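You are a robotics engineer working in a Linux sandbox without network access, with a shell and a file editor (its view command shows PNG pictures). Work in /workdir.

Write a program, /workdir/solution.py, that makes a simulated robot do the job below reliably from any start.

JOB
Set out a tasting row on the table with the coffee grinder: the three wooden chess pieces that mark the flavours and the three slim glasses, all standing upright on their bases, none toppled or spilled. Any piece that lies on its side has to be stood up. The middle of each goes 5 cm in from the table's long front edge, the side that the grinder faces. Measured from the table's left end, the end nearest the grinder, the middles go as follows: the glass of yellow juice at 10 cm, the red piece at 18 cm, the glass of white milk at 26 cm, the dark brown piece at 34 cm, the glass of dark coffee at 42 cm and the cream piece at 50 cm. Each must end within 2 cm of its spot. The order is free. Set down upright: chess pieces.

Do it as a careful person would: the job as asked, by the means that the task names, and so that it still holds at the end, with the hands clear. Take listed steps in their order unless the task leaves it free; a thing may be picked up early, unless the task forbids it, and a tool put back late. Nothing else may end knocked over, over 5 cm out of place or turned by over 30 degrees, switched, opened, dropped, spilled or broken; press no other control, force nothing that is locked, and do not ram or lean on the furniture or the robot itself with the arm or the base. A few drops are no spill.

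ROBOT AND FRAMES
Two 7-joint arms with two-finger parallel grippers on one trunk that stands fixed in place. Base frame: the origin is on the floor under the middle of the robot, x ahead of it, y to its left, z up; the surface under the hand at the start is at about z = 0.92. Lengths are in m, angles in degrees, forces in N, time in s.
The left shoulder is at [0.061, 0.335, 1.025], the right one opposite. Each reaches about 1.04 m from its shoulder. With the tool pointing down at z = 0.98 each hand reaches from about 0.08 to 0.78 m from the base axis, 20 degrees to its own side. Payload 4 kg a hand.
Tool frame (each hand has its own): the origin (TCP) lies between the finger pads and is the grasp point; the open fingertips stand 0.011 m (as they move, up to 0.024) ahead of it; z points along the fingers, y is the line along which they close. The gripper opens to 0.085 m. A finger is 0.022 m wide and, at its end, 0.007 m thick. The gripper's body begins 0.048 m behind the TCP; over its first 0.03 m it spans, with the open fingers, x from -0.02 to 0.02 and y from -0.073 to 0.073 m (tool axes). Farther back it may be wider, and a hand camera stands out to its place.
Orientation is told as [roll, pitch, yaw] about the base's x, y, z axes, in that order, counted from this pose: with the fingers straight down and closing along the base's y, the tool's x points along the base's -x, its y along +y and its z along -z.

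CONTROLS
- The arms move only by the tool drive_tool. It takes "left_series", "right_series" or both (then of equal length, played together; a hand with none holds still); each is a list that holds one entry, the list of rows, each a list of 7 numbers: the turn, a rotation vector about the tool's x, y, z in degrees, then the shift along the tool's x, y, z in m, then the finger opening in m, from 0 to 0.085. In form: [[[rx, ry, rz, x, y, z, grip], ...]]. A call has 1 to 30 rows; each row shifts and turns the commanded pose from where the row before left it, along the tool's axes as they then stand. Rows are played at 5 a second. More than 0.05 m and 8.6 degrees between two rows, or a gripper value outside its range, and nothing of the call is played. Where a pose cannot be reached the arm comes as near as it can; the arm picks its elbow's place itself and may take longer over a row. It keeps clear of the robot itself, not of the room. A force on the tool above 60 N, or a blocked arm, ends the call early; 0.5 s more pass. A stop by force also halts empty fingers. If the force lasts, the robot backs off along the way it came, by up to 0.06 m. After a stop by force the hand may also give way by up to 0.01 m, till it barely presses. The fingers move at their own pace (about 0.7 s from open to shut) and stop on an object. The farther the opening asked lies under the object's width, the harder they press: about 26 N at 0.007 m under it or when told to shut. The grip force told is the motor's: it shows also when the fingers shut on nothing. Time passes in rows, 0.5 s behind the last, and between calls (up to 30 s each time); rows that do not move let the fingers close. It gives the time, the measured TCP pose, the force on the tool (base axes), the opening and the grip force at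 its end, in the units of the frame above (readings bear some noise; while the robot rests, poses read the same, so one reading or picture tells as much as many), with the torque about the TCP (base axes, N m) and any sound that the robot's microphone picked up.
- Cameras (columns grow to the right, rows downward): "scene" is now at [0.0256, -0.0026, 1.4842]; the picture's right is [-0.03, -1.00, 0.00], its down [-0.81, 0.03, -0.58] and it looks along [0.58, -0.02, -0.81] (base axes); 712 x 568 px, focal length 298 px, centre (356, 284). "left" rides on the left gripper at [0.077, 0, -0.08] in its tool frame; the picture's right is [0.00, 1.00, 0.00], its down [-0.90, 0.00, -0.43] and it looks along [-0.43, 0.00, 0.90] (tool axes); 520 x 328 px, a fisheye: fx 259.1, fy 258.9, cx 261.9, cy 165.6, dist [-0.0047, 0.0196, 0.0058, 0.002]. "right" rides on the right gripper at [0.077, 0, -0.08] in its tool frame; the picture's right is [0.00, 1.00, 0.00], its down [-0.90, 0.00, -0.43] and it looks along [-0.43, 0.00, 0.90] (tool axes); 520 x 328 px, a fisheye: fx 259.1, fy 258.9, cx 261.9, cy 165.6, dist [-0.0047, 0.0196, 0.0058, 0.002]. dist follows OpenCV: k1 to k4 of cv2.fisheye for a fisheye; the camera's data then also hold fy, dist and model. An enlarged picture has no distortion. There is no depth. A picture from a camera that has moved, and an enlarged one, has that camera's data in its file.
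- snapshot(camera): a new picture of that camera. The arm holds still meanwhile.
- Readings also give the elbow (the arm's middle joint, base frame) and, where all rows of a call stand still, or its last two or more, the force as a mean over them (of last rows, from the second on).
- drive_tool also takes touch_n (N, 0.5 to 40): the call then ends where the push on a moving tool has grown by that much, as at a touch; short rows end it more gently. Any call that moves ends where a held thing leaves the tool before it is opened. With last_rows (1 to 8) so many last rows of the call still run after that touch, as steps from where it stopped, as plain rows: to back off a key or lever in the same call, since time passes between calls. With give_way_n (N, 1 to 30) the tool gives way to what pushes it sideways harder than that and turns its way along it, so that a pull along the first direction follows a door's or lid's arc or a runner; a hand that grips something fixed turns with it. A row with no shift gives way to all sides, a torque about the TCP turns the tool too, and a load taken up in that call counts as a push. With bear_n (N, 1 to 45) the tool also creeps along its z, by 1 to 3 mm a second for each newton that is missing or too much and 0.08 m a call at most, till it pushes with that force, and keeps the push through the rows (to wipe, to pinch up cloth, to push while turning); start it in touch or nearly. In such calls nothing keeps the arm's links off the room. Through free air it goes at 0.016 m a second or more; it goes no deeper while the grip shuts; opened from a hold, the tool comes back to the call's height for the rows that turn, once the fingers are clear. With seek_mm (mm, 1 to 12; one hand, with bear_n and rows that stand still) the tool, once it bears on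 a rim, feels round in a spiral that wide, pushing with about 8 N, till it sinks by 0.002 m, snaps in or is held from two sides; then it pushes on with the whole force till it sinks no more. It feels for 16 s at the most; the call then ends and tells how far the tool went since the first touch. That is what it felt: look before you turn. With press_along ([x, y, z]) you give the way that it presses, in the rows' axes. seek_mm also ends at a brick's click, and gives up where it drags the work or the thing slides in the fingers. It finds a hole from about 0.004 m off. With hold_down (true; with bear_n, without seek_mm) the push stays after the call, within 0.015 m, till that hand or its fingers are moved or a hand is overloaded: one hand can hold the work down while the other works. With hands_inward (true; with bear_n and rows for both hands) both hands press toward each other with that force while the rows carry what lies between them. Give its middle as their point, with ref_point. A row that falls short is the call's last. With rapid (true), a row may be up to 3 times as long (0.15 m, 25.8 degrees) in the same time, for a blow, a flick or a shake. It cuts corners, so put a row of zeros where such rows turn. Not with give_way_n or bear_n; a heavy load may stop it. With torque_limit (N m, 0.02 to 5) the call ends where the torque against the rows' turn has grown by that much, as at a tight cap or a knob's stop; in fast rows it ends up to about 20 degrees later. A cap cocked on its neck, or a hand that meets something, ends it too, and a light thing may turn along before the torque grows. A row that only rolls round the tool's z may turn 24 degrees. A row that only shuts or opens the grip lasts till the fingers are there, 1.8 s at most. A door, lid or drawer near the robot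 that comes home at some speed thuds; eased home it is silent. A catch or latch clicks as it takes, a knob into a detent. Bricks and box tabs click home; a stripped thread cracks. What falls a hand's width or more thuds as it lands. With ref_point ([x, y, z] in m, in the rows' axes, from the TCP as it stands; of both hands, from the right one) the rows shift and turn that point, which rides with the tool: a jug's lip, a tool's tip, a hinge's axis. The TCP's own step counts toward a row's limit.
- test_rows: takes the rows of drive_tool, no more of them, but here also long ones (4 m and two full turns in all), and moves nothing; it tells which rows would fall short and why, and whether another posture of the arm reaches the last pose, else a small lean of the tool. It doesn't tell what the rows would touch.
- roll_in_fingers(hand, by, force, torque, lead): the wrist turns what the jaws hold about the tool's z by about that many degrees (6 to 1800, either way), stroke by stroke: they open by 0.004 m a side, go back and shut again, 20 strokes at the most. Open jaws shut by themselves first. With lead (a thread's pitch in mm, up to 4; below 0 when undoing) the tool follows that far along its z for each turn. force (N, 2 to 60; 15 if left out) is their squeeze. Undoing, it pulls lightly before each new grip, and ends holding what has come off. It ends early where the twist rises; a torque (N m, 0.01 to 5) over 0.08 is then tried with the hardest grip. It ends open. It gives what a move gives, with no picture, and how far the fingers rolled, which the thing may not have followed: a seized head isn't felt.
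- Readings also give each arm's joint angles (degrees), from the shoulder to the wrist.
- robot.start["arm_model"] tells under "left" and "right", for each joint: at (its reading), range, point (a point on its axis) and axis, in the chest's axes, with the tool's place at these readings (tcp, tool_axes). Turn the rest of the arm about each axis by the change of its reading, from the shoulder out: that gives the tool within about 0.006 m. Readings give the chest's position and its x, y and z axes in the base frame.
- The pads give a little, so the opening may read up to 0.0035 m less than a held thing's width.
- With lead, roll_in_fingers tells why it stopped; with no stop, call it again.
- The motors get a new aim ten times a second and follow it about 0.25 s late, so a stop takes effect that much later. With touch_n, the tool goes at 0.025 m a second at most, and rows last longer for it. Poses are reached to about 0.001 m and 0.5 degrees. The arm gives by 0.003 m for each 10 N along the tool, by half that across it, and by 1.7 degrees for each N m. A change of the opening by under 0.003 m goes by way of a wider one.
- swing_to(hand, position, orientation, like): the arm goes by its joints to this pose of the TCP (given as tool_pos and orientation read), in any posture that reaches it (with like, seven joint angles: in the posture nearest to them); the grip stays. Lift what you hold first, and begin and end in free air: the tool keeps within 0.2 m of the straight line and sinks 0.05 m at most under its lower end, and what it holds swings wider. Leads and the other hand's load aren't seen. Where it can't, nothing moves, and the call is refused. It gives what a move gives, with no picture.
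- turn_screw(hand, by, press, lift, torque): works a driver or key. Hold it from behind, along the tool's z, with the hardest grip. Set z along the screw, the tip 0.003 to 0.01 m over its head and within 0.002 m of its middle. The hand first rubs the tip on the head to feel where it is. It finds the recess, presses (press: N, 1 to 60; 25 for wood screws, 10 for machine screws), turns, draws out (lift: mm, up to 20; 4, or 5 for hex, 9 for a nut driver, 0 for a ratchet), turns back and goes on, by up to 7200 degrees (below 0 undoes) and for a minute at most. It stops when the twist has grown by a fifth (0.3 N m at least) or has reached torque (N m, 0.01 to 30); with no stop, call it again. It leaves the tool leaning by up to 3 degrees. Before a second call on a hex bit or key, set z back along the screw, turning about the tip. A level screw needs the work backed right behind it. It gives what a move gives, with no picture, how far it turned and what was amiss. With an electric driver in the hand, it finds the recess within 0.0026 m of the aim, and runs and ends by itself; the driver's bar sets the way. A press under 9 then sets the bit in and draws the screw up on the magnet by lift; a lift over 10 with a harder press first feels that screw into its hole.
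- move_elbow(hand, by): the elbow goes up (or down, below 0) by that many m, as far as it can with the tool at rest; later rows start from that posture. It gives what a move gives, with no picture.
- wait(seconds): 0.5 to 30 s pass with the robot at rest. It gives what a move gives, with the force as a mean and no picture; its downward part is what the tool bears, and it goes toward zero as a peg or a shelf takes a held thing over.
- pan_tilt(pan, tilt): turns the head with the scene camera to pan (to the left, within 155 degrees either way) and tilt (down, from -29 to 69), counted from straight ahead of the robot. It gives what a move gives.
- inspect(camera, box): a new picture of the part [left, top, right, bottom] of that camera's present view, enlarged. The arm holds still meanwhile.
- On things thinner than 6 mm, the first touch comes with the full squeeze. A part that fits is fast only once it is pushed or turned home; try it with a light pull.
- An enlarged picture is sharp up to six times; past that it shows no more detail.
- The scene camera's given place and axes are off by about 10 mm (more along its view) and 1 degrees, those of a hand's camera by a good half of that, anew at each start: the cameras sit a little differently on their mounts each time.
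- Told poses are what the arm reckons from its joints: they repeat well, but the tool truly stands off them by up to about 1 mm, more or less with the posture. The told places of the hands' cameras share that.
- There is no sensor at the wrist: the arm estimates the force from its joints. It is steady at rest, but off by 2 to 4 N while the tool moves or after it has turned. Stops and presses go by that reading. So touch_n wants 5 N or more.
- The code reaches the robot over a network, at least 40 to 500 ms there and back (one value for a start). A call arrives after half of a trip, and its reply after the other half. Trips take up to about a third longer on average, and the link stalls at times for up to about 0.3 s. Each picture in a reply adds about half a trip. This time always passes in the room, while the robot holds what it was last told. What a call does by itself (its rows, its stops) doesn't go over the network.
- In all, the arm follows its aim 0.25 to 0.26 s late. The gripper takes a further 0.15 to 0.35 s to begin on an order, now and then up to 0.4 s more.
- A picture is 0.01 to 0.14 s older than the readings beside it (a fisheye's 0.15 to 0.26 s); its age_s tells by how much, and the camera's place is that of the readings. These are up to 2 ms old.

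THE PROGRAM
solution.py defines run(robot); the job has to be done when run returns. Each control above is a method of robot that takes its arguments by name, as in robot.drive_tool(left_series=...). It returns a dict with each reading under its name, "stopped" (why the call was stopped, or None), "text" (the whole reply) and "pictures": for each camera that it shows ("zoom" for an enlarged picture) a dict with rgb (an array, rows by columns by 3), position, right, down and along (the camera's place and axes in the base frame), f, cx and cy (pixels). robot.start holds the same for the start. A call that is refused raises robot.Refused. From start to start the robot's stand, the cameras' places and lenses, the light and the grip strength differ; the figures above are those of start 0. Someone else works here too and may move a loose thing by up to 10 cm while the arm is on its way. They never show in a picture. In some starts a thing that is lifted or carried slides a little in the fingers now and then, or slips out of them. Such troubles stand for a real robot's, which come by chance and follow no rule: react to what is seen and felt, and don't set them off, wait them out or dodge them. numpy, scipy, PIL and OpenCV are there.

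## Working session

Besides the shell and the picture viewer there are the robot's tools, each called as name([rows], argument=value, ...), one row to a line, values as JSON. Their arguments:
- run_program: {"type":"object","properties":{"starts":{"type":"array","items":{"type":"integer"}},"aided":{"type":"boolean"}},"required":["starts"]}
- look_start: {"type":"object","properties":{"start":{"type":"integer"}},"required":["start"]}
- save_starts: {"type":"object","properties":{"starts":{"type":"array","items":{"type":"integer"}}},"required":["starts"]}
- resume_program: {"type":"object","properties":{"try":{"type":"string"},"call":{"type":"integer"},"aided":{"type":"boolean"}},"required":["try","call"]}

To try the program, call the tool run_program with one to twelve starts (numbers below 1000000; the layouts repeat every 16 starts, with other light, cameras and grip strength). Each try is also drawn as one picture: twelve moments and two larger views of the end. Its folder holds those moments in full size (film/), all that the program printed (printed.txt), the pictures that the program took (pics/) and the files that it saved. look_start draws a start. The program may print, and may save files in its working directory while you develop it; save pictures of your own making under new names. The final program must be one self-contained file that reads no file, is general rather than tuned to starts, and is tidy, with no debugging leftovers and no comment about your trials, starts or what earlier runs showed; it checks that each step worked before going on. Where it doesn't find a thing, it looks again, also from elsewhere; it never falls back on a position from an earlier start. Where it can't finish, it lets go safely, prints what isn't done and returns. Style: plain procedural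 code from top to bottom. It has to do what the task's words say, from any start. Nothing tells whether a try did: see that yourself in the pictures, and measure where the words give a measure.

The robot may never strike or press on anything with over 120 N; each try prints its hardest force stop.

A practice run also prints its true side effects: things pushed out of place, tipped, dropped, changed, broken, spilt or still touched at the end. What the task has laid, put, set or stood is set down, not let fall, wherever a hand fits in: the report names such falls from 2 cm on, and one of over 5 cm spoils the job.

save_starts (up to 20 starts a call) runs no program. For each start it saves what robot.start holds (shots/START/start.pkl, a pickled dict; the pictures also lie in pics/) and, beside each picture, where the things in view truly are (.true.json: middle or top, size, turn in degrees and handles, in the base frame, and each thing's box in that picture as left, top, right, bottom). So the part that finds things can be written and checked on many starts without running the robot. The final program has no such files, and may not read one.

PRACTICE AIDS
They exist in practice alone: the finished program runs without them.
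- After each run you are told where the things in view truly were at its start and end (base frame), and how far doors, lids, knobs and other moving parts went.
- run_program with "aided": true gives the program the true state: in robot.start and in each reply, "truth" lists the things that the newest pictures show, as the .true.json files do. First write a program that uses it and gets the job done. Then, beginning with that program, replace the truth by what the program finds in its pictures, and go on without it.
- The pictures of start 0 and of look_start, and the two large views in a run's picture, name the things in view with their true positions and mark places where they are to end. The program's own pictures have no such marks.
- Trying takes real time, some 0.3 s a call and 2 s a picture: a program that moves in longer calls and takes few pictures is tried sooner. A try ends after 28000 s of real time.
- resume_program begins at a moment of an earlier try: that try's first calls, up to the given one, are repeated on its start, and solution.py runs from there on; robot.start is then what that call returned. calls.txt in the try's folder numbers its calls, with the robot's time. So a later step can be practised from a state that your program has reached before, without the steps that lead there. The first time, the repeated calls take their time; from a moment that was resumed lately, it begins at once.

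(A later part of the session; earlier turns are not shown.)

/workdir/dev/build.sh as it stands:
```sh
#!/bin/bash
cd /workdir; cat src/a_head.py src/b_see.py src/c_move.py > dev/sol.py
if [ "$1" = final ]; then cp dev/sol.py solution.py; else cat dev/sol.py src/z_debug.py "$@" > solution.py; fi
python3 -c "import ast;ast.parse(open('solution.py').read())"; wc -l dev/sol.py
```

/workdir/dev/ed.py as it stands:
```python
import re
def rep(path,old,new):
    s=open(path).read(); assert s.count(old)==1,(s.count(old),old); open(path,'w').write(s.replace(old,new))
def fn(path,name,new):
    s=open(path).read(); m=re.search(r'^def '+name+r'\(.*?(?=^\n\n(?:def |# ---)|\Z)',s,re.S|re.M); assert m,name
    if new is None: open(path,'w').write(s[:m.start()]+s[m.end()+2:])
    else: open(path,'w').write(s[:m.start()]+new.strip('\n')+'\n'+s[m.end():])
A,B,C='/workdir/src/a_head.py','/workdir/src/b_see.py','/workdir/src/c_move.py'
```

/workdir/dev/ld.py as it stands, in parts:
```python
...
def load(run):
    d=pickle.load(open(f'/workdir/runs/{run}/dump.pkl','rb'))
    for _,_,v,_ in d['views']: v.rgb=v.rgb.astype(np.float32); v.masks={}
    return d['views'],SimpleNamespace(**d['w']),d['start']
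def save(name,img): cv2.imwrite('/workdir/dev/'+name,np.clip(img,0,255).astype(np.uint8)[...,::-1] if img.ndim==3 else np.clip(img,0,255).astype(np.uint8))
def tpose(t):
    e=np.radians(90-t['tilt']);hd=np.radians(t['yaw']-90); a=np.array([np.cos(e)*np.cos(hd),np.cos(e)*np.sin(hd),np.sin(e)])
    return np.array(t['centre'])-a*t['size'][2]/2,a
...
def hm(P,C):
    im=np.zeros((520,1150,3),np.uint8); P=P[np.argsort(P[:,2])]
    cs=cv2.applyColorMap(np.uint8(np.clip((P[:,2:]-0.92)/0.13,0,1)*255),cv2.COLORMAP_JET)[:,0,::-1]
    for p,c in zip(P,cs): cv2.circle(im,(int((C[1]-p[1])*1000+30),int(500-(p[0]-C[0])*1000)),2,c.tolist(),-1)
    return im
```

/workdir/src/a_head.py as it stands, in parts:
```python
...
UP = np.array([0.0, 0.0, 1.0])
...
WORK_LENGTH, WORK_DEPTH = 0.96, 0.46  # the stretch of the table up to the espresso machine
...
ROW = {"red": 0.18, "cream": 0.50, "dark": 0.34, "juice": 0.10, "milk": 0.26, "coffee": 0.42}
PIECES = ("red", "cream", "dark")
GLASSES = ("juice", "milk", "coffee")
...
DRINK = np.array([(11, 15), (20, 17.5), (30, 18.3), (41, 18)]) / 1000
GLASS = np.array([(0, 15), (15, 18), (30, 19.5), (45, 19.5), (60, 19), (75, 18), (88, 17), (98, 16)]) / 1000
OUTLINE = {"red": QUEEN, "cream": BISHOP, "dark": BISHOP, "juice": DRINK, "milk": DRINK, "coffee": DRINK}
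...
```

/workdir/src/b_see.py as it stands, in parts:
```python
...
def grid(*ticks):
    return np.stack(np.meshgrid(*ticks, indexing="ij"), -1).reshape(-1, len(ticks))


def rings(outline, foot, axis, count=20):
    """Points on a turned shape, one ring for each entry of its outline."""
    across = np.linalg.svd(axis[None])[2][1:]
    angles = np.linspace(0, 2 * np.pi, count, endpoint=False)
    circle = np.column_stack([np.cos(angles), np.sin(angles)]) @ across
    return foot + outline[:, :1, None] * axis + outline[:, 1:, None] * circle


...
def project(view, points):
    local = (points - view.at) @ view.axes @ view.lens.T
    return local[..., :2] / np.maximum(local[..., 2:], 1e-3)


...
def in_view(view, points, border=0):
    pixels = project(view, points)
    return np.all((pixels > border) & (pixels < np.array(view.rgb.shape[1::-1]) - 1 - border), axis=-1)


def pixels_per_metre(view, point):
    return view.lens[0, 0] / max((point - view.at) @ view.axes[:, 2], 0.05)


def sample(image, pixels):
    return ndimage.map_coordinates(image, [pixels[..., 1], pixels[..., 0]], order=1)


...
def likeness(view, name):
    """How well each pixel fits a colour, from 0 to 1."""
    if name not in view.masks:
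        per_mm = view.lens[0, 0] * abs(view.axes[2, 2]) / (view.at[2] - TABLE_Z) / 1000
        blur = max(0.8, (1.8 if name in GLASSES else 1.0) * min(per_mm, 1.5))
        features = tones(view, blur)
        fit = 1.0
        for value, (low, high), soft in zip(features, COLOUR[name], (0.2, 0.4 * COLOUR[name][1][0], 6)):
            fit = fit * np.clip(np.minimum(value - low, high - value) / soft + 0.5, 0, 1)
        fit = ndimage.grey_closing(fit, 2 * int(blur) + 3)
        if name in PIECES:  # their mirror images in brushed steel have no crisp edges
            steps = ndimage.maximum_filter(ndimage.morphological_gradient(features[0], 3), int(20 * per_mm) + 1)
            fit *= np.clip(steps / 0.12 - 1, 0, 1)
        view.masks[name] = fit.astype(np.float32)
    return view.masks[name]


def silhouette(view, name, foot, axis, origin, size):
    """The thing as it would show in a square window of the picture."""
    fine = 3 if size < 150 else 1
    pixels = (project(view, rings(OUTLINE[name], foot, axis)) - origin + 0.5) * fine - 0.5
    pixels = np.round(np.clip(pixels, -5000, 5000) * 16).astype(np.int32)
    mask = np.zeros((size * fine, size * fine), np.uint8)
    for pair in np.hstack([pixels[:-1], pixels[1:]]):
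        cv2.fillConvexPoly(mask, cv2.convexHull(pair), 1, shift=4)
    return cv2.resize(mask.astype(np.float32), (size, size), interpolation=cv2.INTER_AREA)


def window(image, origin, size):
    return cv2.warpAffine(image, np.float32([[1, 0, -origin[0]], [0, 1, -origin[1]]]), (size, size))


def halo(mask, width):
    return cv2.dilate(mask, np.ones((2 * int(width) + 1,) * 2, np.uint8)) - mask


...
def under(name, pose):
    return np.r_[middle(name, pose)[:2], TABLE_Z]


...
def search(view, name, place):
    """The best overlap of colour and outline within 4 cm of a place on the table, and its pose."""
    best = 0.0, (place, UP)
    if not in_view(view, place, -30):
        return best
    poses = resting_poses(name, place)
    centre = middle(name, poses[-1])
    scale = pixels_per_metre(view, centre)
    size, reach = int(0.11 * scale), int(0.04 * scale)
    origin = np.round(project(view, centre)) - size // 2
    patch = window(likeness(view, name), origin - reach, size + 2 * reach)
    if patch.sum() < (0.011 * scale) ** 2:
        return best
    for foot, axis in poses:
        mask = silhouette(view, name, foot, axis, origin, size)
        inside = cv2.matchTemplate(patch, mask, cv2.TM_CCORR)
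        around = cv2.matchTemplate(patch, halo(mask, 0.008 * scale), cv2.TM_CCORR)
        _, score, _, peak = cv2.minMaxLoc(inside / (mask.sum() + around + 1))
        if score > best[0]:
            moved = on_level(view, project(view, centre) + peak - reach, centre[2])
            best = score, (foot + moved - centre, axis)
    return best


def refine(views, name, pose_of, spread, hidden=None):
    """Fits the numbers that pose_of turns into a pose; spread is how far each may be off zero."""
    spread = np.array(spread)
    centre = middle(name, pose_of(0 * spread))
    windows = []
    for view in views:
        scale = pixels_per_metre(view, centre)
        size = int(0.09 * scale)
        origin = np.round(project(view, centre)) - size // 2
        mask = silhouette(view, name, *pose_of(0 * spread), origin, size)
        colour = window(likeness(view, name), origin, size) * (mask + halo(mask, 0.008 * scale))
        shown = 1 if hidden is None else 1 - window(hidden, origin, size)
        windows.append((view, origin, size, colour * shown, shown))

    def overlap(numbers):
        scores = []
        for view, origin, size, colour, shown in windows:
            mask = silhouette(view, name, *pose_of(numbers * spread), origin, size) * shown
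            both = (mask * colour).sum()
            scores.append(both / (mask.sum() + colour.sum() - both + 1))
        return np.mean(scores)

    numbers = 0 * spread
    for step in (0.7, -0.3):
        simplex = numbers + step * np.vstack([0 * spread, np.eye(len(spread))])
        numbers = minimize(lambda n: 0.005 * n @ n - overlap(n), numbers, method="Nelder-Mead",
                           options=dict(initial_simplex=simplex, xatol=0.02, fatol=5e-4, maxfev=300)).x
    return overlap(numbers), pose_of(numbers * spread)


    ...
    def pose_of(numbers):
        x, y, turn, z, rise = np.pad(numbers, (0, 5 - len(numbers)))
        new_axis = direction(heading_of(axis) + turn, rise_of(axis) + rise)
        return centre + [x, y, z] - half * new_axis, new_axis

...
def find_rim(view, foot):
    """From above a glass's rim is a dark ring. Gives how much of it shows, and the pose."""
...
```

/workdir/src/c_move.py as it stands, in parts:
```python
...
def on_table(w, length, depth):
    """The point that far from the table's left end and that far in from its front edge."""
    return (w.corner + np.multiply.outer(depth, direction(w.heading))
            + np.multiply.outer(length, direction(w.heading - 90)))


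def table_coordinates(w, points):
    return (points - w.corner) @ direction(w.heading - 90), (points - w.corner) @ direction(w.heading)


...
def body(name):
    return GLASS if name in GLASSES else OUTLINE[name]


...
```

```bash
cd /workdir && cat > dev/lg.sh <<'E'
#!/bin/bash
# usage: lg.sh run pattern
grep -n -E "$2" /workdir/runs/$1/log.txt | sed -E "s/np.float64\(([0-9]+\.[0-9]{1,2})[0-9]*\)/\1/g; s/array//g; s/'//g" | tr -s ' ' | cut -c1-${3:-210}
E
chmod +x dev/lg.sh; dev/lg.sh 010_start32 'CHOSEN|MOVED|TROUBLE|turned|rim|PLANS red|SCENE|STOP|REFUSED' | head -60; dev/lg.sh 010_start32 'fit coffee' | tail -22 | head -12
```

```text
73:SCENE 55s [(scene, ([-4.7, -7.1, -7.8]), ([ 0.25, -0.71, -0.48])), (left, ([ 7.1, -6.3, -1.2]), ([-0.22, 0.36, 0.37])), (right, ([-3.7, 3.2, -0.6]), ([-0.28, 0.52, -0.12]))] 16317
74:PLANS red 1s 10 {cost: 17.46, hand: left, opening: 0.042, grasp: ([ 0.6193, 0.2966, 0.9478, -17.6275, 20. ]), release: ([ 0.4821, 0.3057, 0.9478, -32.6275, 20. ])}
79:CHOSEN cream 0s {cost: 0.52, hand: right, opening: 0.042, grasp: ([ 0.5549, -0.0536, 0.9478, 93.2094, -20. ]), release: ([ 0.4211, -0.0164, 0.9565, 3.2094, 75. ])}
106: turned 2.2895279668334467
107: # 92 182s drive r [0.4216, -0.0162, 0.9585] [0.3, 74.7, -176.5] g 0.0118 q [ 96 41 26 135 -76 -57 3] STOP stopped in row 9 (right hand): the force on the tool changed by as much as 
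111:MOVED cream
126:PLANS red 1s 10 {cost: 17.43, hand: left, opening: 0.042, grasp: ([ 0.6189, 0.2965, 0.9478, -17.5534, 20. ]), release: ([ 0.4821, 0.3057, 0.9478, -32.5534, 20. ])}
131:CHOSEN dark 0s {cost: 2.74, hand: right, opening: 0.042, grasp: ([ 0.5595, -0.3647, 0.9478, -98.3278, 20. ]), release: ([ 0.4907, 0.1007, 0.9478, -53.3278, 20. ])}
158: # 120 239s drive r [0.49, 0.1, 0.947] [0.1, 20.2, 127.0] g 0.0118 q [ 55 50 2 50 18 86 -109] STOP stopped in row 10 (right hand): the force on the tool changed by as much as
163:MOVED dark
176:PLANS red 1s 10 {cost: 17.61, hand: left, opening: 0.042, grasp: ([ 0.6194, 0.2965, 0.9478, -17.6488, 20. ]), release: ([ 0.4821, 0.3057, 0.9478, -32.6488, 20. ])}
181:CHOSEN dark 0s {cost: 0.59, hand: left, opening: 0.042, grasp: ([ 0.4981, 0.085 , 0.9478, -50.5396, -20. ]), release: ([ 0.4229, 0.1363, 0.9565, 24.4604, 75. ])}
208: turned -0.5051763018869764
209: # 148 288s drive l [0.4232, 0.1373, 0.9563] [0.3, 75.2, -155.6] g 0.0118 q [ 94 43 28 130 75 58 -165] STOP stopped in row 9 (left hand): the force on the tool changed by as much as w
213:MOVED dark
226:PLANS red 1s 10 {cost: 17.03, hand: left, opening: 0.042, grasp: ([ 0.6189, 0.2967, 0.9478, -17.3774, 20. ]), release: ([ 0.482 , 0.3057, 0.9478, -32.3774, 20. ])}
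231:CHOSEN juice 0s {cost: 0.05, hand: left, opening: 0.072, grasp: ([ 0.5806, 0.4 , 0.986 , 0. , 20. ]), release: ([ 0.4415, 0.3847, 0.986 , 0. , 20. ])}
243: rim 0.78 [0.5803 0.3999 0.92 ]
246: rim 0.65 [0.5803 0.4003 0.92 ]
254: # 173 335s drive l [0.4415, 0.385, 0.9856] [-0.3, 19.9, 179.8] g 0.0374 q [-14 2 -3 120 -6 38 15] STOP stopped in row 11 (left hand): the force on the tool changed by as much as 
258:MOVED juice
271:PLANS red 1s 10 {cost: 17.39, hand: left, opening: 0.042, grasp: ([ 0.6193, 0.2967, 0.9478, -17.6103, 20. ]), release: ([ 0.4821, 0.2657, 0.9478, -32.6103, 20. ])}
276:CHOSEN milk 0s {cost: 0.91, hand: left, opening: 0.072, grasp: ([ 0.6428, 0.1398, 0.986 , -20. , 32. ]), release: ([ 0.4415, 0.2247, 0.986 , -5. , 32. ])}
288: rim 0.74 [0.6407 0.1403 0.92 ]
291: rim 0.65 [0.6392 0.1406 0.92 ]
300: # 198 376s drive l [0.4407, 0.2238, 0.9859] [0.2, 32.2, 175.1] g 0.0352 q [ 31 -2 8 130 26 22 -39] STOP stopped in row 10 (left hand): the force on the tool changed by as much as 
305:MOVED milk
318:PLANS red 1s 10 {cost: 17.27, hand: left, opening: 0.042, grasp: ([ 0.6189, 0.2968, 0.9478, -17.6529, 20. ]), release: ([ 0.5291, 0.3106, 0.9478, -77.6529, 20. ])}
323:CHOSEN coffee 0s {cost: 0.34, hand: left, opening: 0.072, grasp: ([ 0.6499, 0.0504, 0.986 , -20. , 20. ]), release: ([ 0.4415, 0.0647, 0.986 , -5. , 20. ])}
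335: rim 0.63 [0.65 0.0498 0.92 ]
338: rim 0.59 [0.649 0.0507 0.92 ]
347: # 223 418s drive l [0.4408, 0.0653, 0.9856] [0.2, 20.0, 174.8] g 0.0355 q [ 49 14 8 106 14 45 -45] STOP stopped in row 11 (left hand): the force on the tool changed by as much as 
351:MOVED coffee
364:PLANS red 1s 10 {cost: 17.63, hand: left, opening: 0.042, grasp: ([ 0.6193, 0.2967, 0.9478, -17.7132, 20. ]), release: ([ 0.5291, 0.3106, 0.9478, -77.7132, 20. ])}
369:CHOSEN coffee 0s {cost: 0.57, hand: right, opening: 0.072, grasp: ([ 0.4209, -0.2299, 0.986 , 80. , 20. ]), release: ([ 0.4415, 0.0647, 0.986 , 5. , 20. ])}
381: rim 0.19 [ 0.4201 -0.2575 0.92 ]
382:TROUBLE move_thing it is not where it was last seen
395:PLANS red 1s 10 {cost: 17.73, hand: left, opening: 0.042, grasp: ([ 0.6191, 0.2966, 0.9478, -17.7198, 20. ]), release: ([ 0.5291, 0.3106, 0.9478, -77.7198, 20. ])}
400:CHOSEN coffee 0s {cost: 0.57, hand: right, opening: 0.072, grasp: ([ 0.4206, -0.2305, 0.986 , 80. , 20. ]), release: ([ 0.4415, 0.0647, 0.986 , 5. , 20. ])}
412: rim 0.19 [ 0.4194 -0.2535 0.92 ]
413:TROUBLE move_thing it is not where it was last seen
426:PLANS red 1s 10 {cost: 17.61, hand: left, opening: 0.042, grasp: ([ 0.6194, 0.2966, 0.9478, -17.6443, 20. ]), release: ([ 0.5291, 0.3106, 0.9478, -77.6443, 20. ])}
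431:CHOSEN coffee 0s {cost: 0.56, hand: right, opening: 0.072, grasp: ([ 0.421 , -0.2295, 0.986 , 60. , 20. ]), release: ([ 0.4415, 0.0647, 0.986 , 0. , 20. ])}
443: rim 0.20 [ 0.4208 -0.2581 0.92 ]
444:TROUBLE move_thing it is not where it was last seen
457:PLANS red 1s 10 {cost: 17.70, hand: left, opening: 0.042, grasp: ([ 0.6189, 0.2966, 0.9478, -17.7302, 20. ]), release: ([ 0.5291, 0.3106, 0.9478, -77.7302, 20. ])}
462:CHOSEN coffee 0s {cost: 0.57, hand: right, opening: 0.072, grasp: ([ 0.4213, -0.2307, 0.986 , 80. , 20. ]), release: ([ 0.4415, 0.0647, 0.986 , 5. , 20. ])}
474: rim 0.19 [ 0.4201 -0.2578 0.92 ]
475:TROUBLE move_thing it is not where it was last seen
488:PLANS red 1s 10 {cost: 17.62, hand: left, opening: 0.042, grasp: ([ 0.6193, 0.2966, 0.9478, -17.6018, 20. ]), release: ([ 0.5291, 0.3106, 0.9478, -77.6018, 20. ])}
493:CHOSEN coffee 0s {cost: 0.57, hand: right, opening: 0.072, grasp: ([ 0.4206, -0.2299, 0.986 , 80. , 20. ]), release: ([ 0.4415, 0.0647, 0.986 , 5. , 20. ])}
505: rim 0.19 [ 0.4192 -0.2336 0.92 ]
506:TROUBLE move_thing it is not where it was last seen
519:PLANS red 1s 10 {cost: 17.42, hand: left, opening: 0.042, grasp: ([ 0.6188, 0.2965, 0.9478, -17.4602, 20. ]), release: ([ 0.529 , 0.3106, 0.9478, -77.4602, 20. ])}
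523:CHOSEN red 0s {cost: 17.42, hand: left, opening: 0.042, grasp: ([ 0.6188, 0.2965, 0.9478, -17.4602, 20. ]), release: ([ 0.529 , 0.3106, 0.9478, -77.4602, 20. ])}
535:PLANS red 1s 10 {cost: 18.70, hand: left, opening: 0.042, grasp: ([ 0.6163, 0.2962, 0.9478, -19.2468, 20. ]), release: ([ 0.5294, 0.3107, 0.9478, -79.2468, 20. ])}
538:CHOSEN red 1s {cost: 18.70, hand: left, opening: 0.042, grasp: ([ 0.6163, 0.2962, 0.9478, -19.2468, 20. ]), release: ([ 0.5294, 0.3107, 0.9478, -79.2468, 20. ])}
562: # 326 576s drive l [0.5307, 0.3116, 0.9473] [-0.5, 19.8, 100.6] g 0.0118 q [-25 28 -22 94 -11 58 92] STOP stopped in row 11 (left hand): the force on the tool changed by as much as 
566:MOVED red
579:PLANS red 1s 40 {cost: 2.24, hand: left, opening: 0.042, grasp: ([ 0.5324, 0.3047, 0.9455, 100.9497, 0. ]), release: ([ 0.4928, 0.2635, 0.9455, 70.9497, 0. ])}
411: fit coffee 1 0.45 [ 0.4428 -0.2397 0.946 ] hd 0 rise 90 err [ 0.8 -304.7] tilt 0
424: fit coffee 1 0.61 [ 0.421 -0.2295 0.946 ] hd 0 rise 90 err [ -21. -294.5] tilt 0
442: fit coffee 1 0.46 [ 0.4404 -0.2406 0.946 ] hd 0 rise 90 err [ -1.6 -305.6] tilt 0
455: fit coffee 1 0.63 [ 0.4213 -0.2307 0.946 ] hd 0 rise 90 err [ -20.7 -295.7] tilt 0
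473: fit coffee 1 0.45 [ 0.4404 -0.2398 0.946 ] hd 0 rise 90 err [ -1.6 -304.8] tilt 0
486: fit coffee 1 0.62 [ 0.4206 -0.2299 0.946 ] hd 0 rise 90 err [ -21.4 -294.9] tilt 0
504: fit coffee 1 0.43 [ 0.4379 -0.2396 0.946 ] hd 0 rise 90 err [ -4.1 -304.6] tilt 0
517: fit coffee 1 0.63 [ 0.4216 -0.2304 0.946 ] hd 0 rise 90 err [ -20.4 -295.4] tilt 0
532: fit coffee 1 0.85 [0.4392 0.0647 0.946 ] hd 0 rise 90 err [-2.8 -0.3] tilt 0
547: fit coffee 1 0.84 [0.4389 0.0652 0.946 ] hd 0 rise 90 err [-3.1 0.2] tilt 0
577: fit coffee 1 0.63 [ 0.421 -0.2302 0.946 ] hd 0 rise 90 err [ -21. -295.2] tilt 0
592: fit coffee 1 0.63 [ 0.4213 -0.23 0.946 ] hd 0 rise 90 err [ -20.7 -295. ] tilt 0
```

```bash
cd /workdir && cat > dev/maps.py <<'E'
from ld import *
ims=[]
for r in sys.argv[1:]:
    V,w,st=load(r); T=V[0][3]
    P=[w.obstacles]+([rings(body(n),*tpose(T[n])).reshape(-1,3) for n in ROW] if T else [])
    im=hm(np.vstack(P),w.corner); cv2.putText(im,r,(20,490),0,1,(255,255,255),2)
    ims.append(cv2.resize(im,None,fx=.6,fy=.6,interpolation=cv2.INTER_AREA))
if len(ims)%2: ims.append(ims[0]*0)
save('o.png',np.vstack([np.hstack(ims[i:i+2]) for i in range(0,len(ims),2)]))
E
python3 dev/maps.py 010_start7 010_start32 010_start34
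```

```text
(no output)
```

View /workdir/dev/o.png

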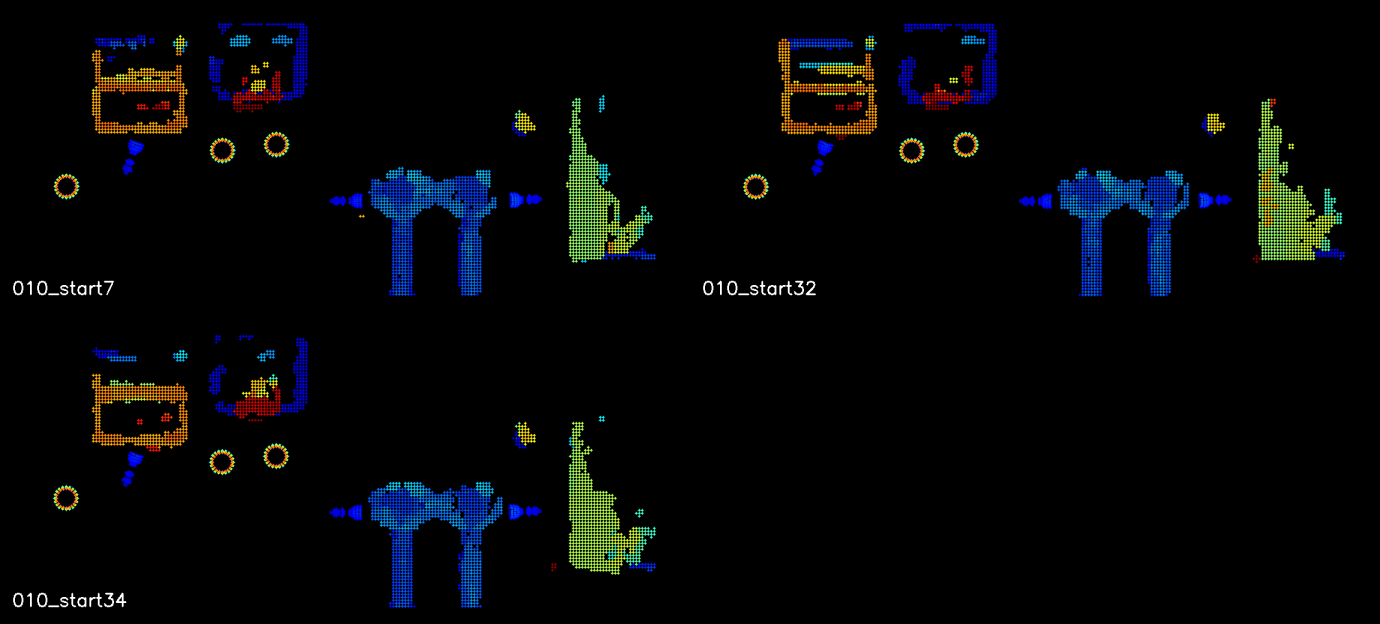

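```bash
cd /workdir && cat > dev/a9.py <<'E'
from ld import *
V,w,st=load('010_start32')
a,b=V[-2][2],V[-1][2]
save('o.png',np.vstack([np.hstack([a.rgb,b.rgb])*1.4,np.dstack([np.hstack([likeness(a,'coffee'),likeness(b,'coffee')])*255]*3)])[::1,::1])
E
python3 dev/a9.py
```

```text
(no output)
```

View /workdir/dev/o.png

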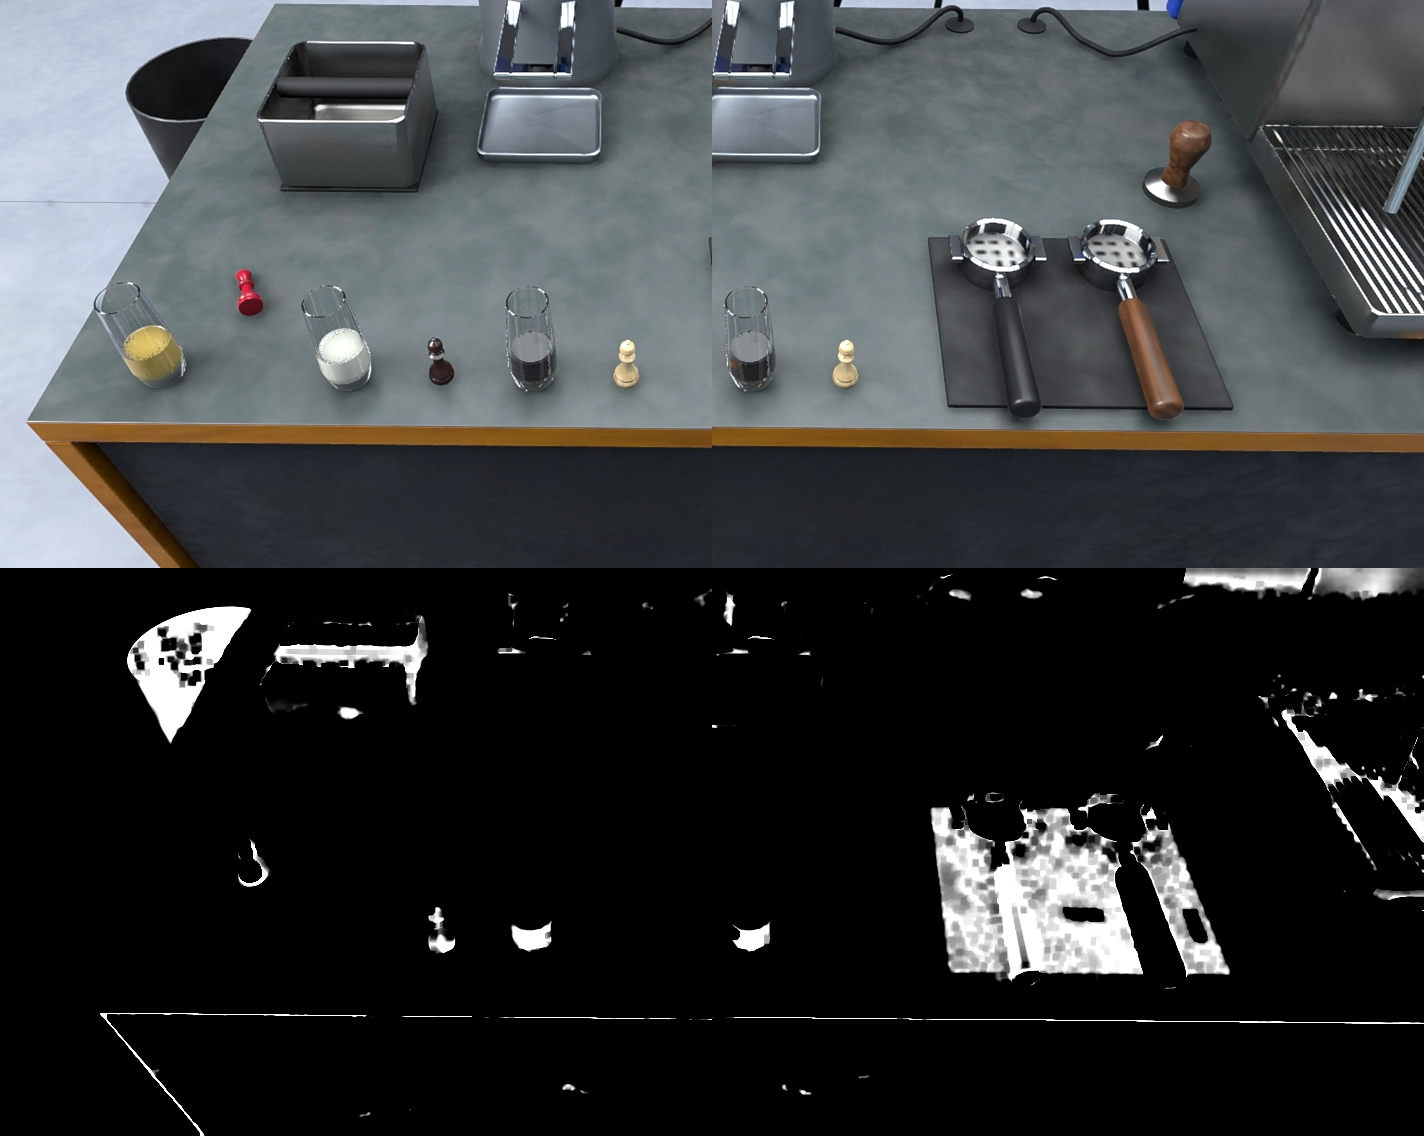

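```bash
cd /workdir && cat > dev/a10.py <<'E'
from ld import *
np.set_printoptions(precision=2)
def find_rim2(view, foot):
    height, radius = GLASS[-1]
    per_mm = pixels_per_metre(view, foot + UP * height) / 1000
    if 'e' not in view.masks:
        grey = np.log(cv2.GaussianBlur(view.rgb.mean(2), (0, 0), max(0.7,0.25*per_mm)) + 5)
        view.masks['e']=grey
    grey=view.masks['e']
    circles = np.array([(height, radius + d/1000) for d in (-0.9, -0.2, 0.8, 2.0, 3.2, 4.4)])
    circles = rings(circles, np.zeros(3), UP, 32)
    for reach, step in ((0.012, 0.0008), (0.001, 0.0002)):
        ticks = np.arange(-reach, reach, step)
        feet = foot + grid(ticks, ticks, [0])
        g = sample(grey, project(view, feet[:, None, None] + circles))
        scores = np.tanh((np.ptp(g[:,:4],axis=1)-np.ptp(g[:,3:],axis=1)) / 0.2).mean(1)
        foot = feet[np.argmax(scores)]
    return scores.max(), (foot, UP)
R={}
def add(k,v,n,T):
    c=under(n,tpose(T[n]))
    a,b=find_rim2(v,c+[0.004,0.003,0]); a1,b1=find_rim(v,c+[0.004,0.003,0])
    R.setdefault((k,n),[]).append([a,*(b[0]-c)[:2]*1000,a1,*(b1[0]-c)[:2]*1000])
for s in range(20,32):
    V,w,st=load(f'009_start{s}'); T=V[0][3]
    for k,n in((0,'juice'),(2,'milk'),(3,'coffee')):
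        add('top',V[-11+2*k][2],n,T); add('head',V[21][2],n,T)
    f=[]
    for l,d in((.25,.44),(.73,.14),(.59,.16),(.02,.3),(.71,.03),(.6,.03),(.8,.03),(.3,.1),(.95,.2)):
        p=on_table(w,l,d); f.append(find_rim2(V[21 if l<.5 else 22][2],p)[0])
    R.setdefault('false',[]).append(f)
for s in (7,32,34):
    V,w,st=load(f'010_start{s}')
    for n in GLASSES: add('headfinal',V[-2][2],n,V[-2][3])
    for _,cam,v,T in V:
        if cam!='scene' and v.rgb.shape[0]==520:
            for n in GLASSES:
                if np.linalg.norm(v.tool[0]-np.array(T[n]['centre']))<0.104: add('near',v,n,T)
for n,r in R.items(): print(n,len(r),*np.percentile(r,[0,50,100],axis=0))
E
time python3 dev/a10.py
```

```text
('top', 'juice') 12 [ 1.   -1.   -1.8   0.84 -0.5  -1.7 ] [ 1.    0.1  -0.3   0.96  0.   -0.6 ] [1.  0.8 0.8 1.  0.5 0.2]
('head', 'juice') 12 [ 0.5  -0.8   1.    0.13 -8.4  -5.  ] [ 0.6   4.3   3.6   0.18 -0.25  1.1 ] [0.72 6.4  7.   0.31 6.7  6.  ]
('top', 'milk') 12 [ 1.   -1.4  -2.    0.74 -0.7  -1.7 ] [ 1.   -0.7  -0.2   0.98  0.   -0.4 ] [1.  0.6 0.6 1.  0.7 0.2]
('head', 'milk') 12 [  0.55  -1.6   -1.4    0.13 -19.4  -22.4 ] [ 0.59  2.8   1.4   0.19  1.25 -0.1 ] [ 0.68  4.8   3.8   0.22 25.9  22.8 ]
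('top', 'coffee') 12 [ 1.  -1.4 -1.4  0.6 -0.9 -1. ] [ 1.    0.3  -0.5   0.69 -0.5  -0.3 ] [1.   1.6  0.4  0.77 0.4  1.5 ]
('head', 'coffee') 12 [ 0.43 -2.4  -1.4   0.22 -1.8  -1.7 ] [ 0.46 -0.4   0.7   0.29  0.9   0.65] [0.56 1.6  2.8  0.35 2.1  3.7 ]
false 12 [0.23 0.24 0.17 0.12 0.27 0.24 0.04 0.04 0.33] [0.25 0.65 0.21 0.25 0.3  0.27 0.05 0.05 0.39] [0.36 0.71 0.22 0.36 0.34 0.31 0.08 0.07 0.44]
('headfinal', 'juice') 3 [ 0.48 -0.4  -2.6   0.23 -0.6  -1.4 ] [ 0.58  0.2  -0.6   0.27 -0.4   0.4 ] [0.61 1.   2.6  0.28 0.3  3.  ]
('headfinal', 'milk') 3 [ 0.57 -0.8  -3.2   0.18 -1.9  -4.1 ] [ 0.59  0.   -3.    0.18 -1.4  -3.6 ] [ 0.67  0.4   2.4   0.27 -0.2   3.2 ]
('headfinal', 'coffee') 3 [ 0.65 -2.4  -3.6   0.32 -2.8  -4.  ] [ 0.66 -1.6  -3.2   0.4  -2.3  -2.7 ] [ 0.67  0.    4.2   0.4  -0.2   3.2 ]
('near', 'juice') 5 [  0.  -9. -10.   0. -22. -23.] [ 1.   -0.8  -0.2   0.69 -0.2  -0.7 ] [ 1.   -0.2   0.6   0.99  0.4   0.2 ]
('near', 'milk') 6 [  0.  -9. -10.   0. -22. -23.] [  0.5   -4.8   -5.1    0.33 -11.45 -11.5 ] [1.   1.2  1.4  0.94 1.4  1.1 ]
('near', 'coffee') 3 [ 1.   -0.2  -1.2   0.59 -0.9  -0.1 ] [ 1.   0.6  0.   0.7 -0.7 -0. ] [ 1.   1.   0.2  0.8 -0.2  0.8]
real	0m11.009s
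user	0m9.633s
sys	0m1.559s
```

```bash
cd /workdir && cat > dev/e3.py <<'E'
from ed import *
fn(B,'silhouette','''
def silhouette(view, outline, pose, origin, size):
    """A turned shape as it would show in a square window of the picture."""
    fine = 3 if size < 150 else 1
    pixels = (project(view, rings(outline, *pose)) - origin + 0.5) * fine - 0.5
    pixels = np.round(np.clip(pixels, -5000, 5000) * 16).astype(np.int32)
    mask = np.zeros((size * fine, size * fine), np.uint8)
    for pair in np.hstack([pixels[:-1], pixels[1:]]):
        cv2.fillConvexPoly(mask, cv2.convexHull(pair), 1, shift=4)
    return cv2.resize(mask.astype(np.float32), (size, size), interpolation=cv2.INTER_AREA)
''')
rep(B,'''    for foot, axis in poses:
        mask = silhouette(view, name, foot, axis, origin, size)
        inside = cv2.matchTemplate(patch, mask, cv2.TM_CCORR)
        around = cv2.matchTemplate(patch, halo(mask, 0.008 * scale), cv2.TM_CCORR)
''','''    for foot, axis in poses:
        mask = silhouette(view, OUTLINE[name], (foot, axis), origin, size)
        border = halo(mask, 0.008 * scale)
        if name in GLASSES:  # a drink's surface may mirror the lights, so it counts for less
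            mask -= 0.7 * silhouette(view, DRINK[[-1, -1]], (foot, axis), origin, size)
        inside, around = (cv2.matchTemplate(patch, part, cv2.TM_CCORR) for part in (mask, border))
''')
rep(B,'silhouette(view, name, *pose_of(0 * spread), origin, size)','silhouette(view, OUTLINE[name], pose_of(0 * spread), origin, size)')
rep(B,'silhouette(view, name, *pose_of(numbers * spread), origin, size)','silhouette(view, OUTLINE[name], pose_of(numbers * spread), origin, size)')
fn(B,'find_rim','''
def find_rim(view, foot, reach=0.012):
    """How plainly the rim of a glass shows that stands within reach of foot, and the glass's pose."""
    height, radius = GLASS[-1]
    blur = max(0.7, 0.00025 * pixels_per_metre(view, foot + UP * height))
    grey = np.log(cv2.GaussianBlur(view.rgb.mean(2), (0, 0), blur) + 5)
    circles = rings(grid([height], radius + np.array([-0.9, -0.2, 0.8, 2, 3.2, 4.4]) / 1000), np.zeros(3), UP, 32)
    for ticks in (np.arange(-reach, reach, 0.0008), np.arange(-5, 6) * 0.0002):
        feet = foot + grid(ticks, ticks, [0])
        values = sample(grey, project(view, feet[:, None, None] + circles))
        scores = np.tanh(2 * (np.ptp(values[:, :4], axis=1) - np.ptp(values[:, 3:], axis=1))).mean(1)
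        foot = feet[np.argmax(scores)]
    return scores.max(), (foot, UP)


def locate(view, name, place):
    """Like search, but a drink only counts with the rim of its glass above it."""
    score, pose = search(view, name, place)
    if name in GLASSES and score > 0.3:
        rim, pose = find_rim(view, pose[0])
        score *= min(rim / 0.25, 1)
    return score, pose
''')
E
cd dev && python3 e3.py && cd .. && dev/build.sh && cat > dev/a11.py <<'E'
from ld import *
np.set_printoptions(precision=2)
R={}
def add(k,v,n,T):
    c=under(n,tpose(T[n]))
    s=search(v,n,c+[0.004,0.003,0])[0]; a,b=locate(v,n,c+[0.004,0.003,0]); r,b=find_rim(v,b[0])
    R.setdefault((k,n),[]).append([s,r,a,*(b[0]-c)[:2]*1000])
def false(k,vs,n,T):
    c=under(n,tpose(T[n])); best=[0,0,0]
    for p in on_table(w, *grid(np.arange(0.03, WORK_LENGTH, 0.06), np.arange(0.03, 0.4, 0.06)).T):
        for v in vs:
            s,po=locate(v,n,p); u=under(n,po)
            if np.linalg.norm(u-c)>0.04 and min(table_coordinates(w,u))>(0.02 if n in GLASSES else 0) and s>best[0]: best=[s,*table_coordinates(w,u)]
    R.setdefault((k,n),[]).append(best)
for s in range(20,32):
    V,w,st=load(f'009_start{s}'); T=V[0][3]
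    for k,n in((0,'juice'),(2,'milk'),(3,'coffee')):
        add('top',V[-11+2*k][2],n,T); add('head',V[21][2],n,T)
    for n in ('coffee','cream','dark'): false('false',[V[21][2],V[22][2]],n,T)
    for n in ('coffee','cream','dark'): false('falsehand',[V[-12+2*k][2] for k in(1,4,5)],n,T)
for s in (7,32,34):
    V,w,st=load(f'010_start{s}')
    for n in GLASSES: add('headfinal',V[-2][2],n,V[-2][3])
    for n in ('coffee','cream','dark'): false('false',[V[-2][2],V[-1][2]],n,V[-2][3])
    for _,cam,v,T in V:
        if cam!='scene' and v.rgb.shape[0]==520:
            for n in GLASSES:
                c=np.array(T[n]['centre'])
                if np.linalg.norm(v.tool[0]-c)<0.104 and in_view(v,c): add('near',v,n,T)
for n,r in R.items(): print(n,len(r),*(np.percentile(r,[0,50,100],axis=0) if 'false' not in n[0] else np.array(sorted(r)[::-1][:5])))
E
time python3 dev/a11.py
```

```text
1185 dev/sol.py
('top', 'juice') 12 [ 0.74  0.94  0.74 -1.03 -1.52] [ 0.81  0.96  0.81 -0.37 -0.4 ] [0.89 0.97 0.89 0.35 0.7 ]
('head', 'juice') 12 [ 0.81  0.34  0.81 -0.71  0.83] [0.84 0.42 0.84 4.3  3.64] [0.89 0.48 0.89 6.18 6.83]
('top', 'milk') 12 [ 0.87  0.95  0.87 -1.39 -2.  ] [ 0.91  0.96  0.91 -0.66 -0.48] [0.93 0.97 0.93 0.59 0.54]
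('head', 'milk') 12 [ 0.77  0.3   0.77 -0.32 -1.6 ] [0.78 0.34 0.78 2.92 1.22] [0.8  0.42 0.8  4.79 4.41]
('top', 'coffee') 12 [ 0.57  0.94  0.57 -1.21 -1.11] [ 0.63  0.95  0.63 -0.29 -0.23] [0.68 0.96 0.68 1.79 0.84]
('head', 'coffee') 12 [ 0.75  0.22  0.7  -2.33 -1.45] [ 0.8   0.26  0.79 -0.43  0.58] [0.86 0.34 0.86 1.53 3.5 ]
('false', 'coffee') 15 [0.65 0.18 0.32] [0.63 0.19 0.32] [0.61 0.18 0.32] [0.61 0.17 0.32] [0.6  0.18 0.31]
('false', 'cream') 15 [0.49 0.1  0.36] [0.44 0.1  0.36] [0.4  0.25 0.36] [0.4  0.1  0.36] [0.37 0.25 0.36]
('false', 'dark') 15 [0.33 0.81 0.15] [0.33 0.81 0.15] [0.32 0.81 0.15] [0.32 0.8  0.17] [0.32 0.8  0.17]
('falsehand', 'coffee') 12 [0.52 0.69 0.07] [0.51 0.71 0.05] [0.5  0.6  0.19] [0.5  0.69 0.07] [0.49 0.7  0.06]
('falsehand', 'cream') 12 [0.56 0.07 0.2 ] [0.47 0.08 0.18] [0.47 0.07 0.17] [0.46 0.08 0.18] [0.46 0.06 0.2 ]
('falsehand', 'dark') 12 [0.46 0.19 0.3 ] [0.41 0.19 0.3 ] [0.39 0.18 0.3 ] [0.38 0.19 0.3 ] [0.37 0.19 0.3 ]
('headfinal', 'juice') 3 [ 0.84  0.28  0.84 -0.44 -2.53] [ 0.87  0.37  0.87 -0.37 -0.61] [0.88 0.43 0.88 1.   1.82]
('headfinal', 'milk') 3 [ 0.76  0.35  0.76 -0.88 -3.23] [ 0.77  0.37  0.77  0.09 -2.9 ] [0.78 0.45 0.78 0.33 3.32]
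('headfinal', 'coffee') 3 [ 0.59  0.42  0.59 -2.3  -3.47] [ 0.6   0.43  0.6  -1.79 -2.78] [0.87 0.45 0.87 0.32 4.06]
('near', 'juice') 3 [ 0.81  0.94  0.81 -0.51 -0.26] [ 0.88  0.95  0.88 -0.31  0.03] [ 0.88  0.95  0.88 -0.3   0.63]
('near', 'milk') 3 [ 0.66  0.96  0.66 -0.53 -0.28] [ 0.91  0.97  0.91  1.01 -0.03] [0.92 0.97 0.92 1.49 1.56]
('near', 'coffee') 3 [ 0.68  0.95  0.68 -0.53 -0.77] [ 0.73  0.95  0.73 -0.42  0.19] [0.75 0.96 0.75 0.47 0.72]
real	5m21.469s
user	5m20.280s
sys	0m1.120s
```

```bash
cd /workdir && cat > dev/e4.py <<'E'
from ed import *
rep(B,'''        border = halo(mask, 0.008 * scale)
''','''        border = 1.5 * halo(mask, 0.018 * scale) if name == "coffee" else halo(mask, 0.008 * scale)
''')
rep(B,'min(rim / 0.25, 1)','min(rim / 0.22, 1)')
E
cd dev && python3 e4.py && cd .. && dev/build.sh && sed -i "s/('coffee','cream','dark')/('coffee',)/" dev/a11.py && time python3 dev/a11.py | grep coffee
```

```text
1185 dev/sol.py
('top', 'coffee') 12 [ 0.55  0.94  0.55 -1.21 -1.11] [ 0.6   0.95  0.6  -0.29 -0.23] [0.67 0.96 0.67 1.79 0.84]
('head', 'coffee') 12 [ 0.59  0.22  0.59 -2.33 -1.45] [ 0.73  0.26  0.73 -0.43  0.58] [0.82 0.34 0.82 1.53 3.5 ]
('false', 'coffee') 15 [0.64 0.17 0.32] [0.62 0.19 0.32] [0.62 0.18 0.32] [0.6  0.18 0.32] [0.59 0.18 0.31]
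('falsehand', 'coffee') 12 [0.37 0.6  0.19] [0.37 0.69 0.2 ] [0.35 0.78 0.05] [0.33 0.6  0.19] [0.32 0.69 0.2 ]
('headfinal', 'coffee') 3 [ 0.59  0.42  0.59 -2.3  -3.55] [ 0.59  0.43  0.59 -1.64 -2.82] [0.86 0.45 0.86 0.28 4.06]
('near', 'coffee') 3 [ 0.67  0.95  0.67 -0.53 -0.77] [ 0.72  0.95  0.72 -0.42  0.19] [0.75 0.96 0.75 0.47 0.72]
real	0m42.321s
user	0m40.640s
sys	0m1.755s
```

```bash
cd /workdir && cat > dev/e5.py <<'E'
from ed import *
rep(B,'''        border = 1.5 * halo(mask, 0.018 * scale) if name == "coffee" else halo(mask, 0.008 * scale)
''','''        border = halo(mask, (0.014 if name in GLASSES else 0.008) * scale)
''')
rep(B,'''        if name in PIECES:  # their mirror images in brushed steel have no crisp edges''','''        if name in ("cream", "dark", "coffee"):  # mirror images in brushed steel have no crisp edges''')
rep(B,'min(rim / 0.22, 1)','min(rim / 0.24, 1)')
E
cd dev && python3 e5.py && cd .. && dev/build.sh && time python3 dev/a11.py | grep coffee
cat > dev/a12.py <<'E'
from ld import *
t=[]
for s in range(20,32):
    V,w,st=load(f'009_start{s}'); v=V[21][2]
    o=np.round(project(v,on_table(w,0.3,0.3)))-[200,130]
    t.append(np.hstack([window(likeness(v,'coffee'),o,400)[:220]*255]))
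save('o.png',np.vstack([np.hstack(t[i:i+3]) for i in range(0,12,3)]))
E
python3 dev/a12.py
```

```text
1185 dev/sol.py
('top', 'coffee') 12 [ 0.57  0.94  0.57 -1.21 -1.11] [ 0.63  0.95  0.63 -0.29 -0.23] [0.68 0.96 0.68 1.79 0.84]
('head', 'coffee') 12 [ 0.68  0.22  0.68 -2.33 -1.45] [ 0.77  0.26  0.77 -0.43  0.58] [0.84 0.34 0.84 1.53 3.5 ]
('false', 'coffee') 15 [0.49 0.72 0.13] [0.46 0.72 0.13] [0.45 0.99 0.26] [0.45 0.72 0.13] [0.45 0.72 0.13]
('falsehand', 'coffee') 12 [0.45 0.6  0.19] [0.44 0.69 0.06] [0.42 0.37 0.07] [0.41 0.69 0.2 ] [0.4  0.6  0.19]
('headfinal', 'coffee') 3 [ 0.59  0.42  0.59 -2.3  -3.47] [ 0.6   0.43  0.6  -1.79 -2.78] [0.87 0.45 0.87 0.32 4.06]
('near', 'coffee') 3 [ 0.68  0.95  0.68 -0.53 -0.77] [ 0.73  0.95  0.73 -0.42  0.19] [0.75 0.96 0.75 0.47 0.72]
real	0m42.993s
user	0m41.437s
sys	0m1.798s
```

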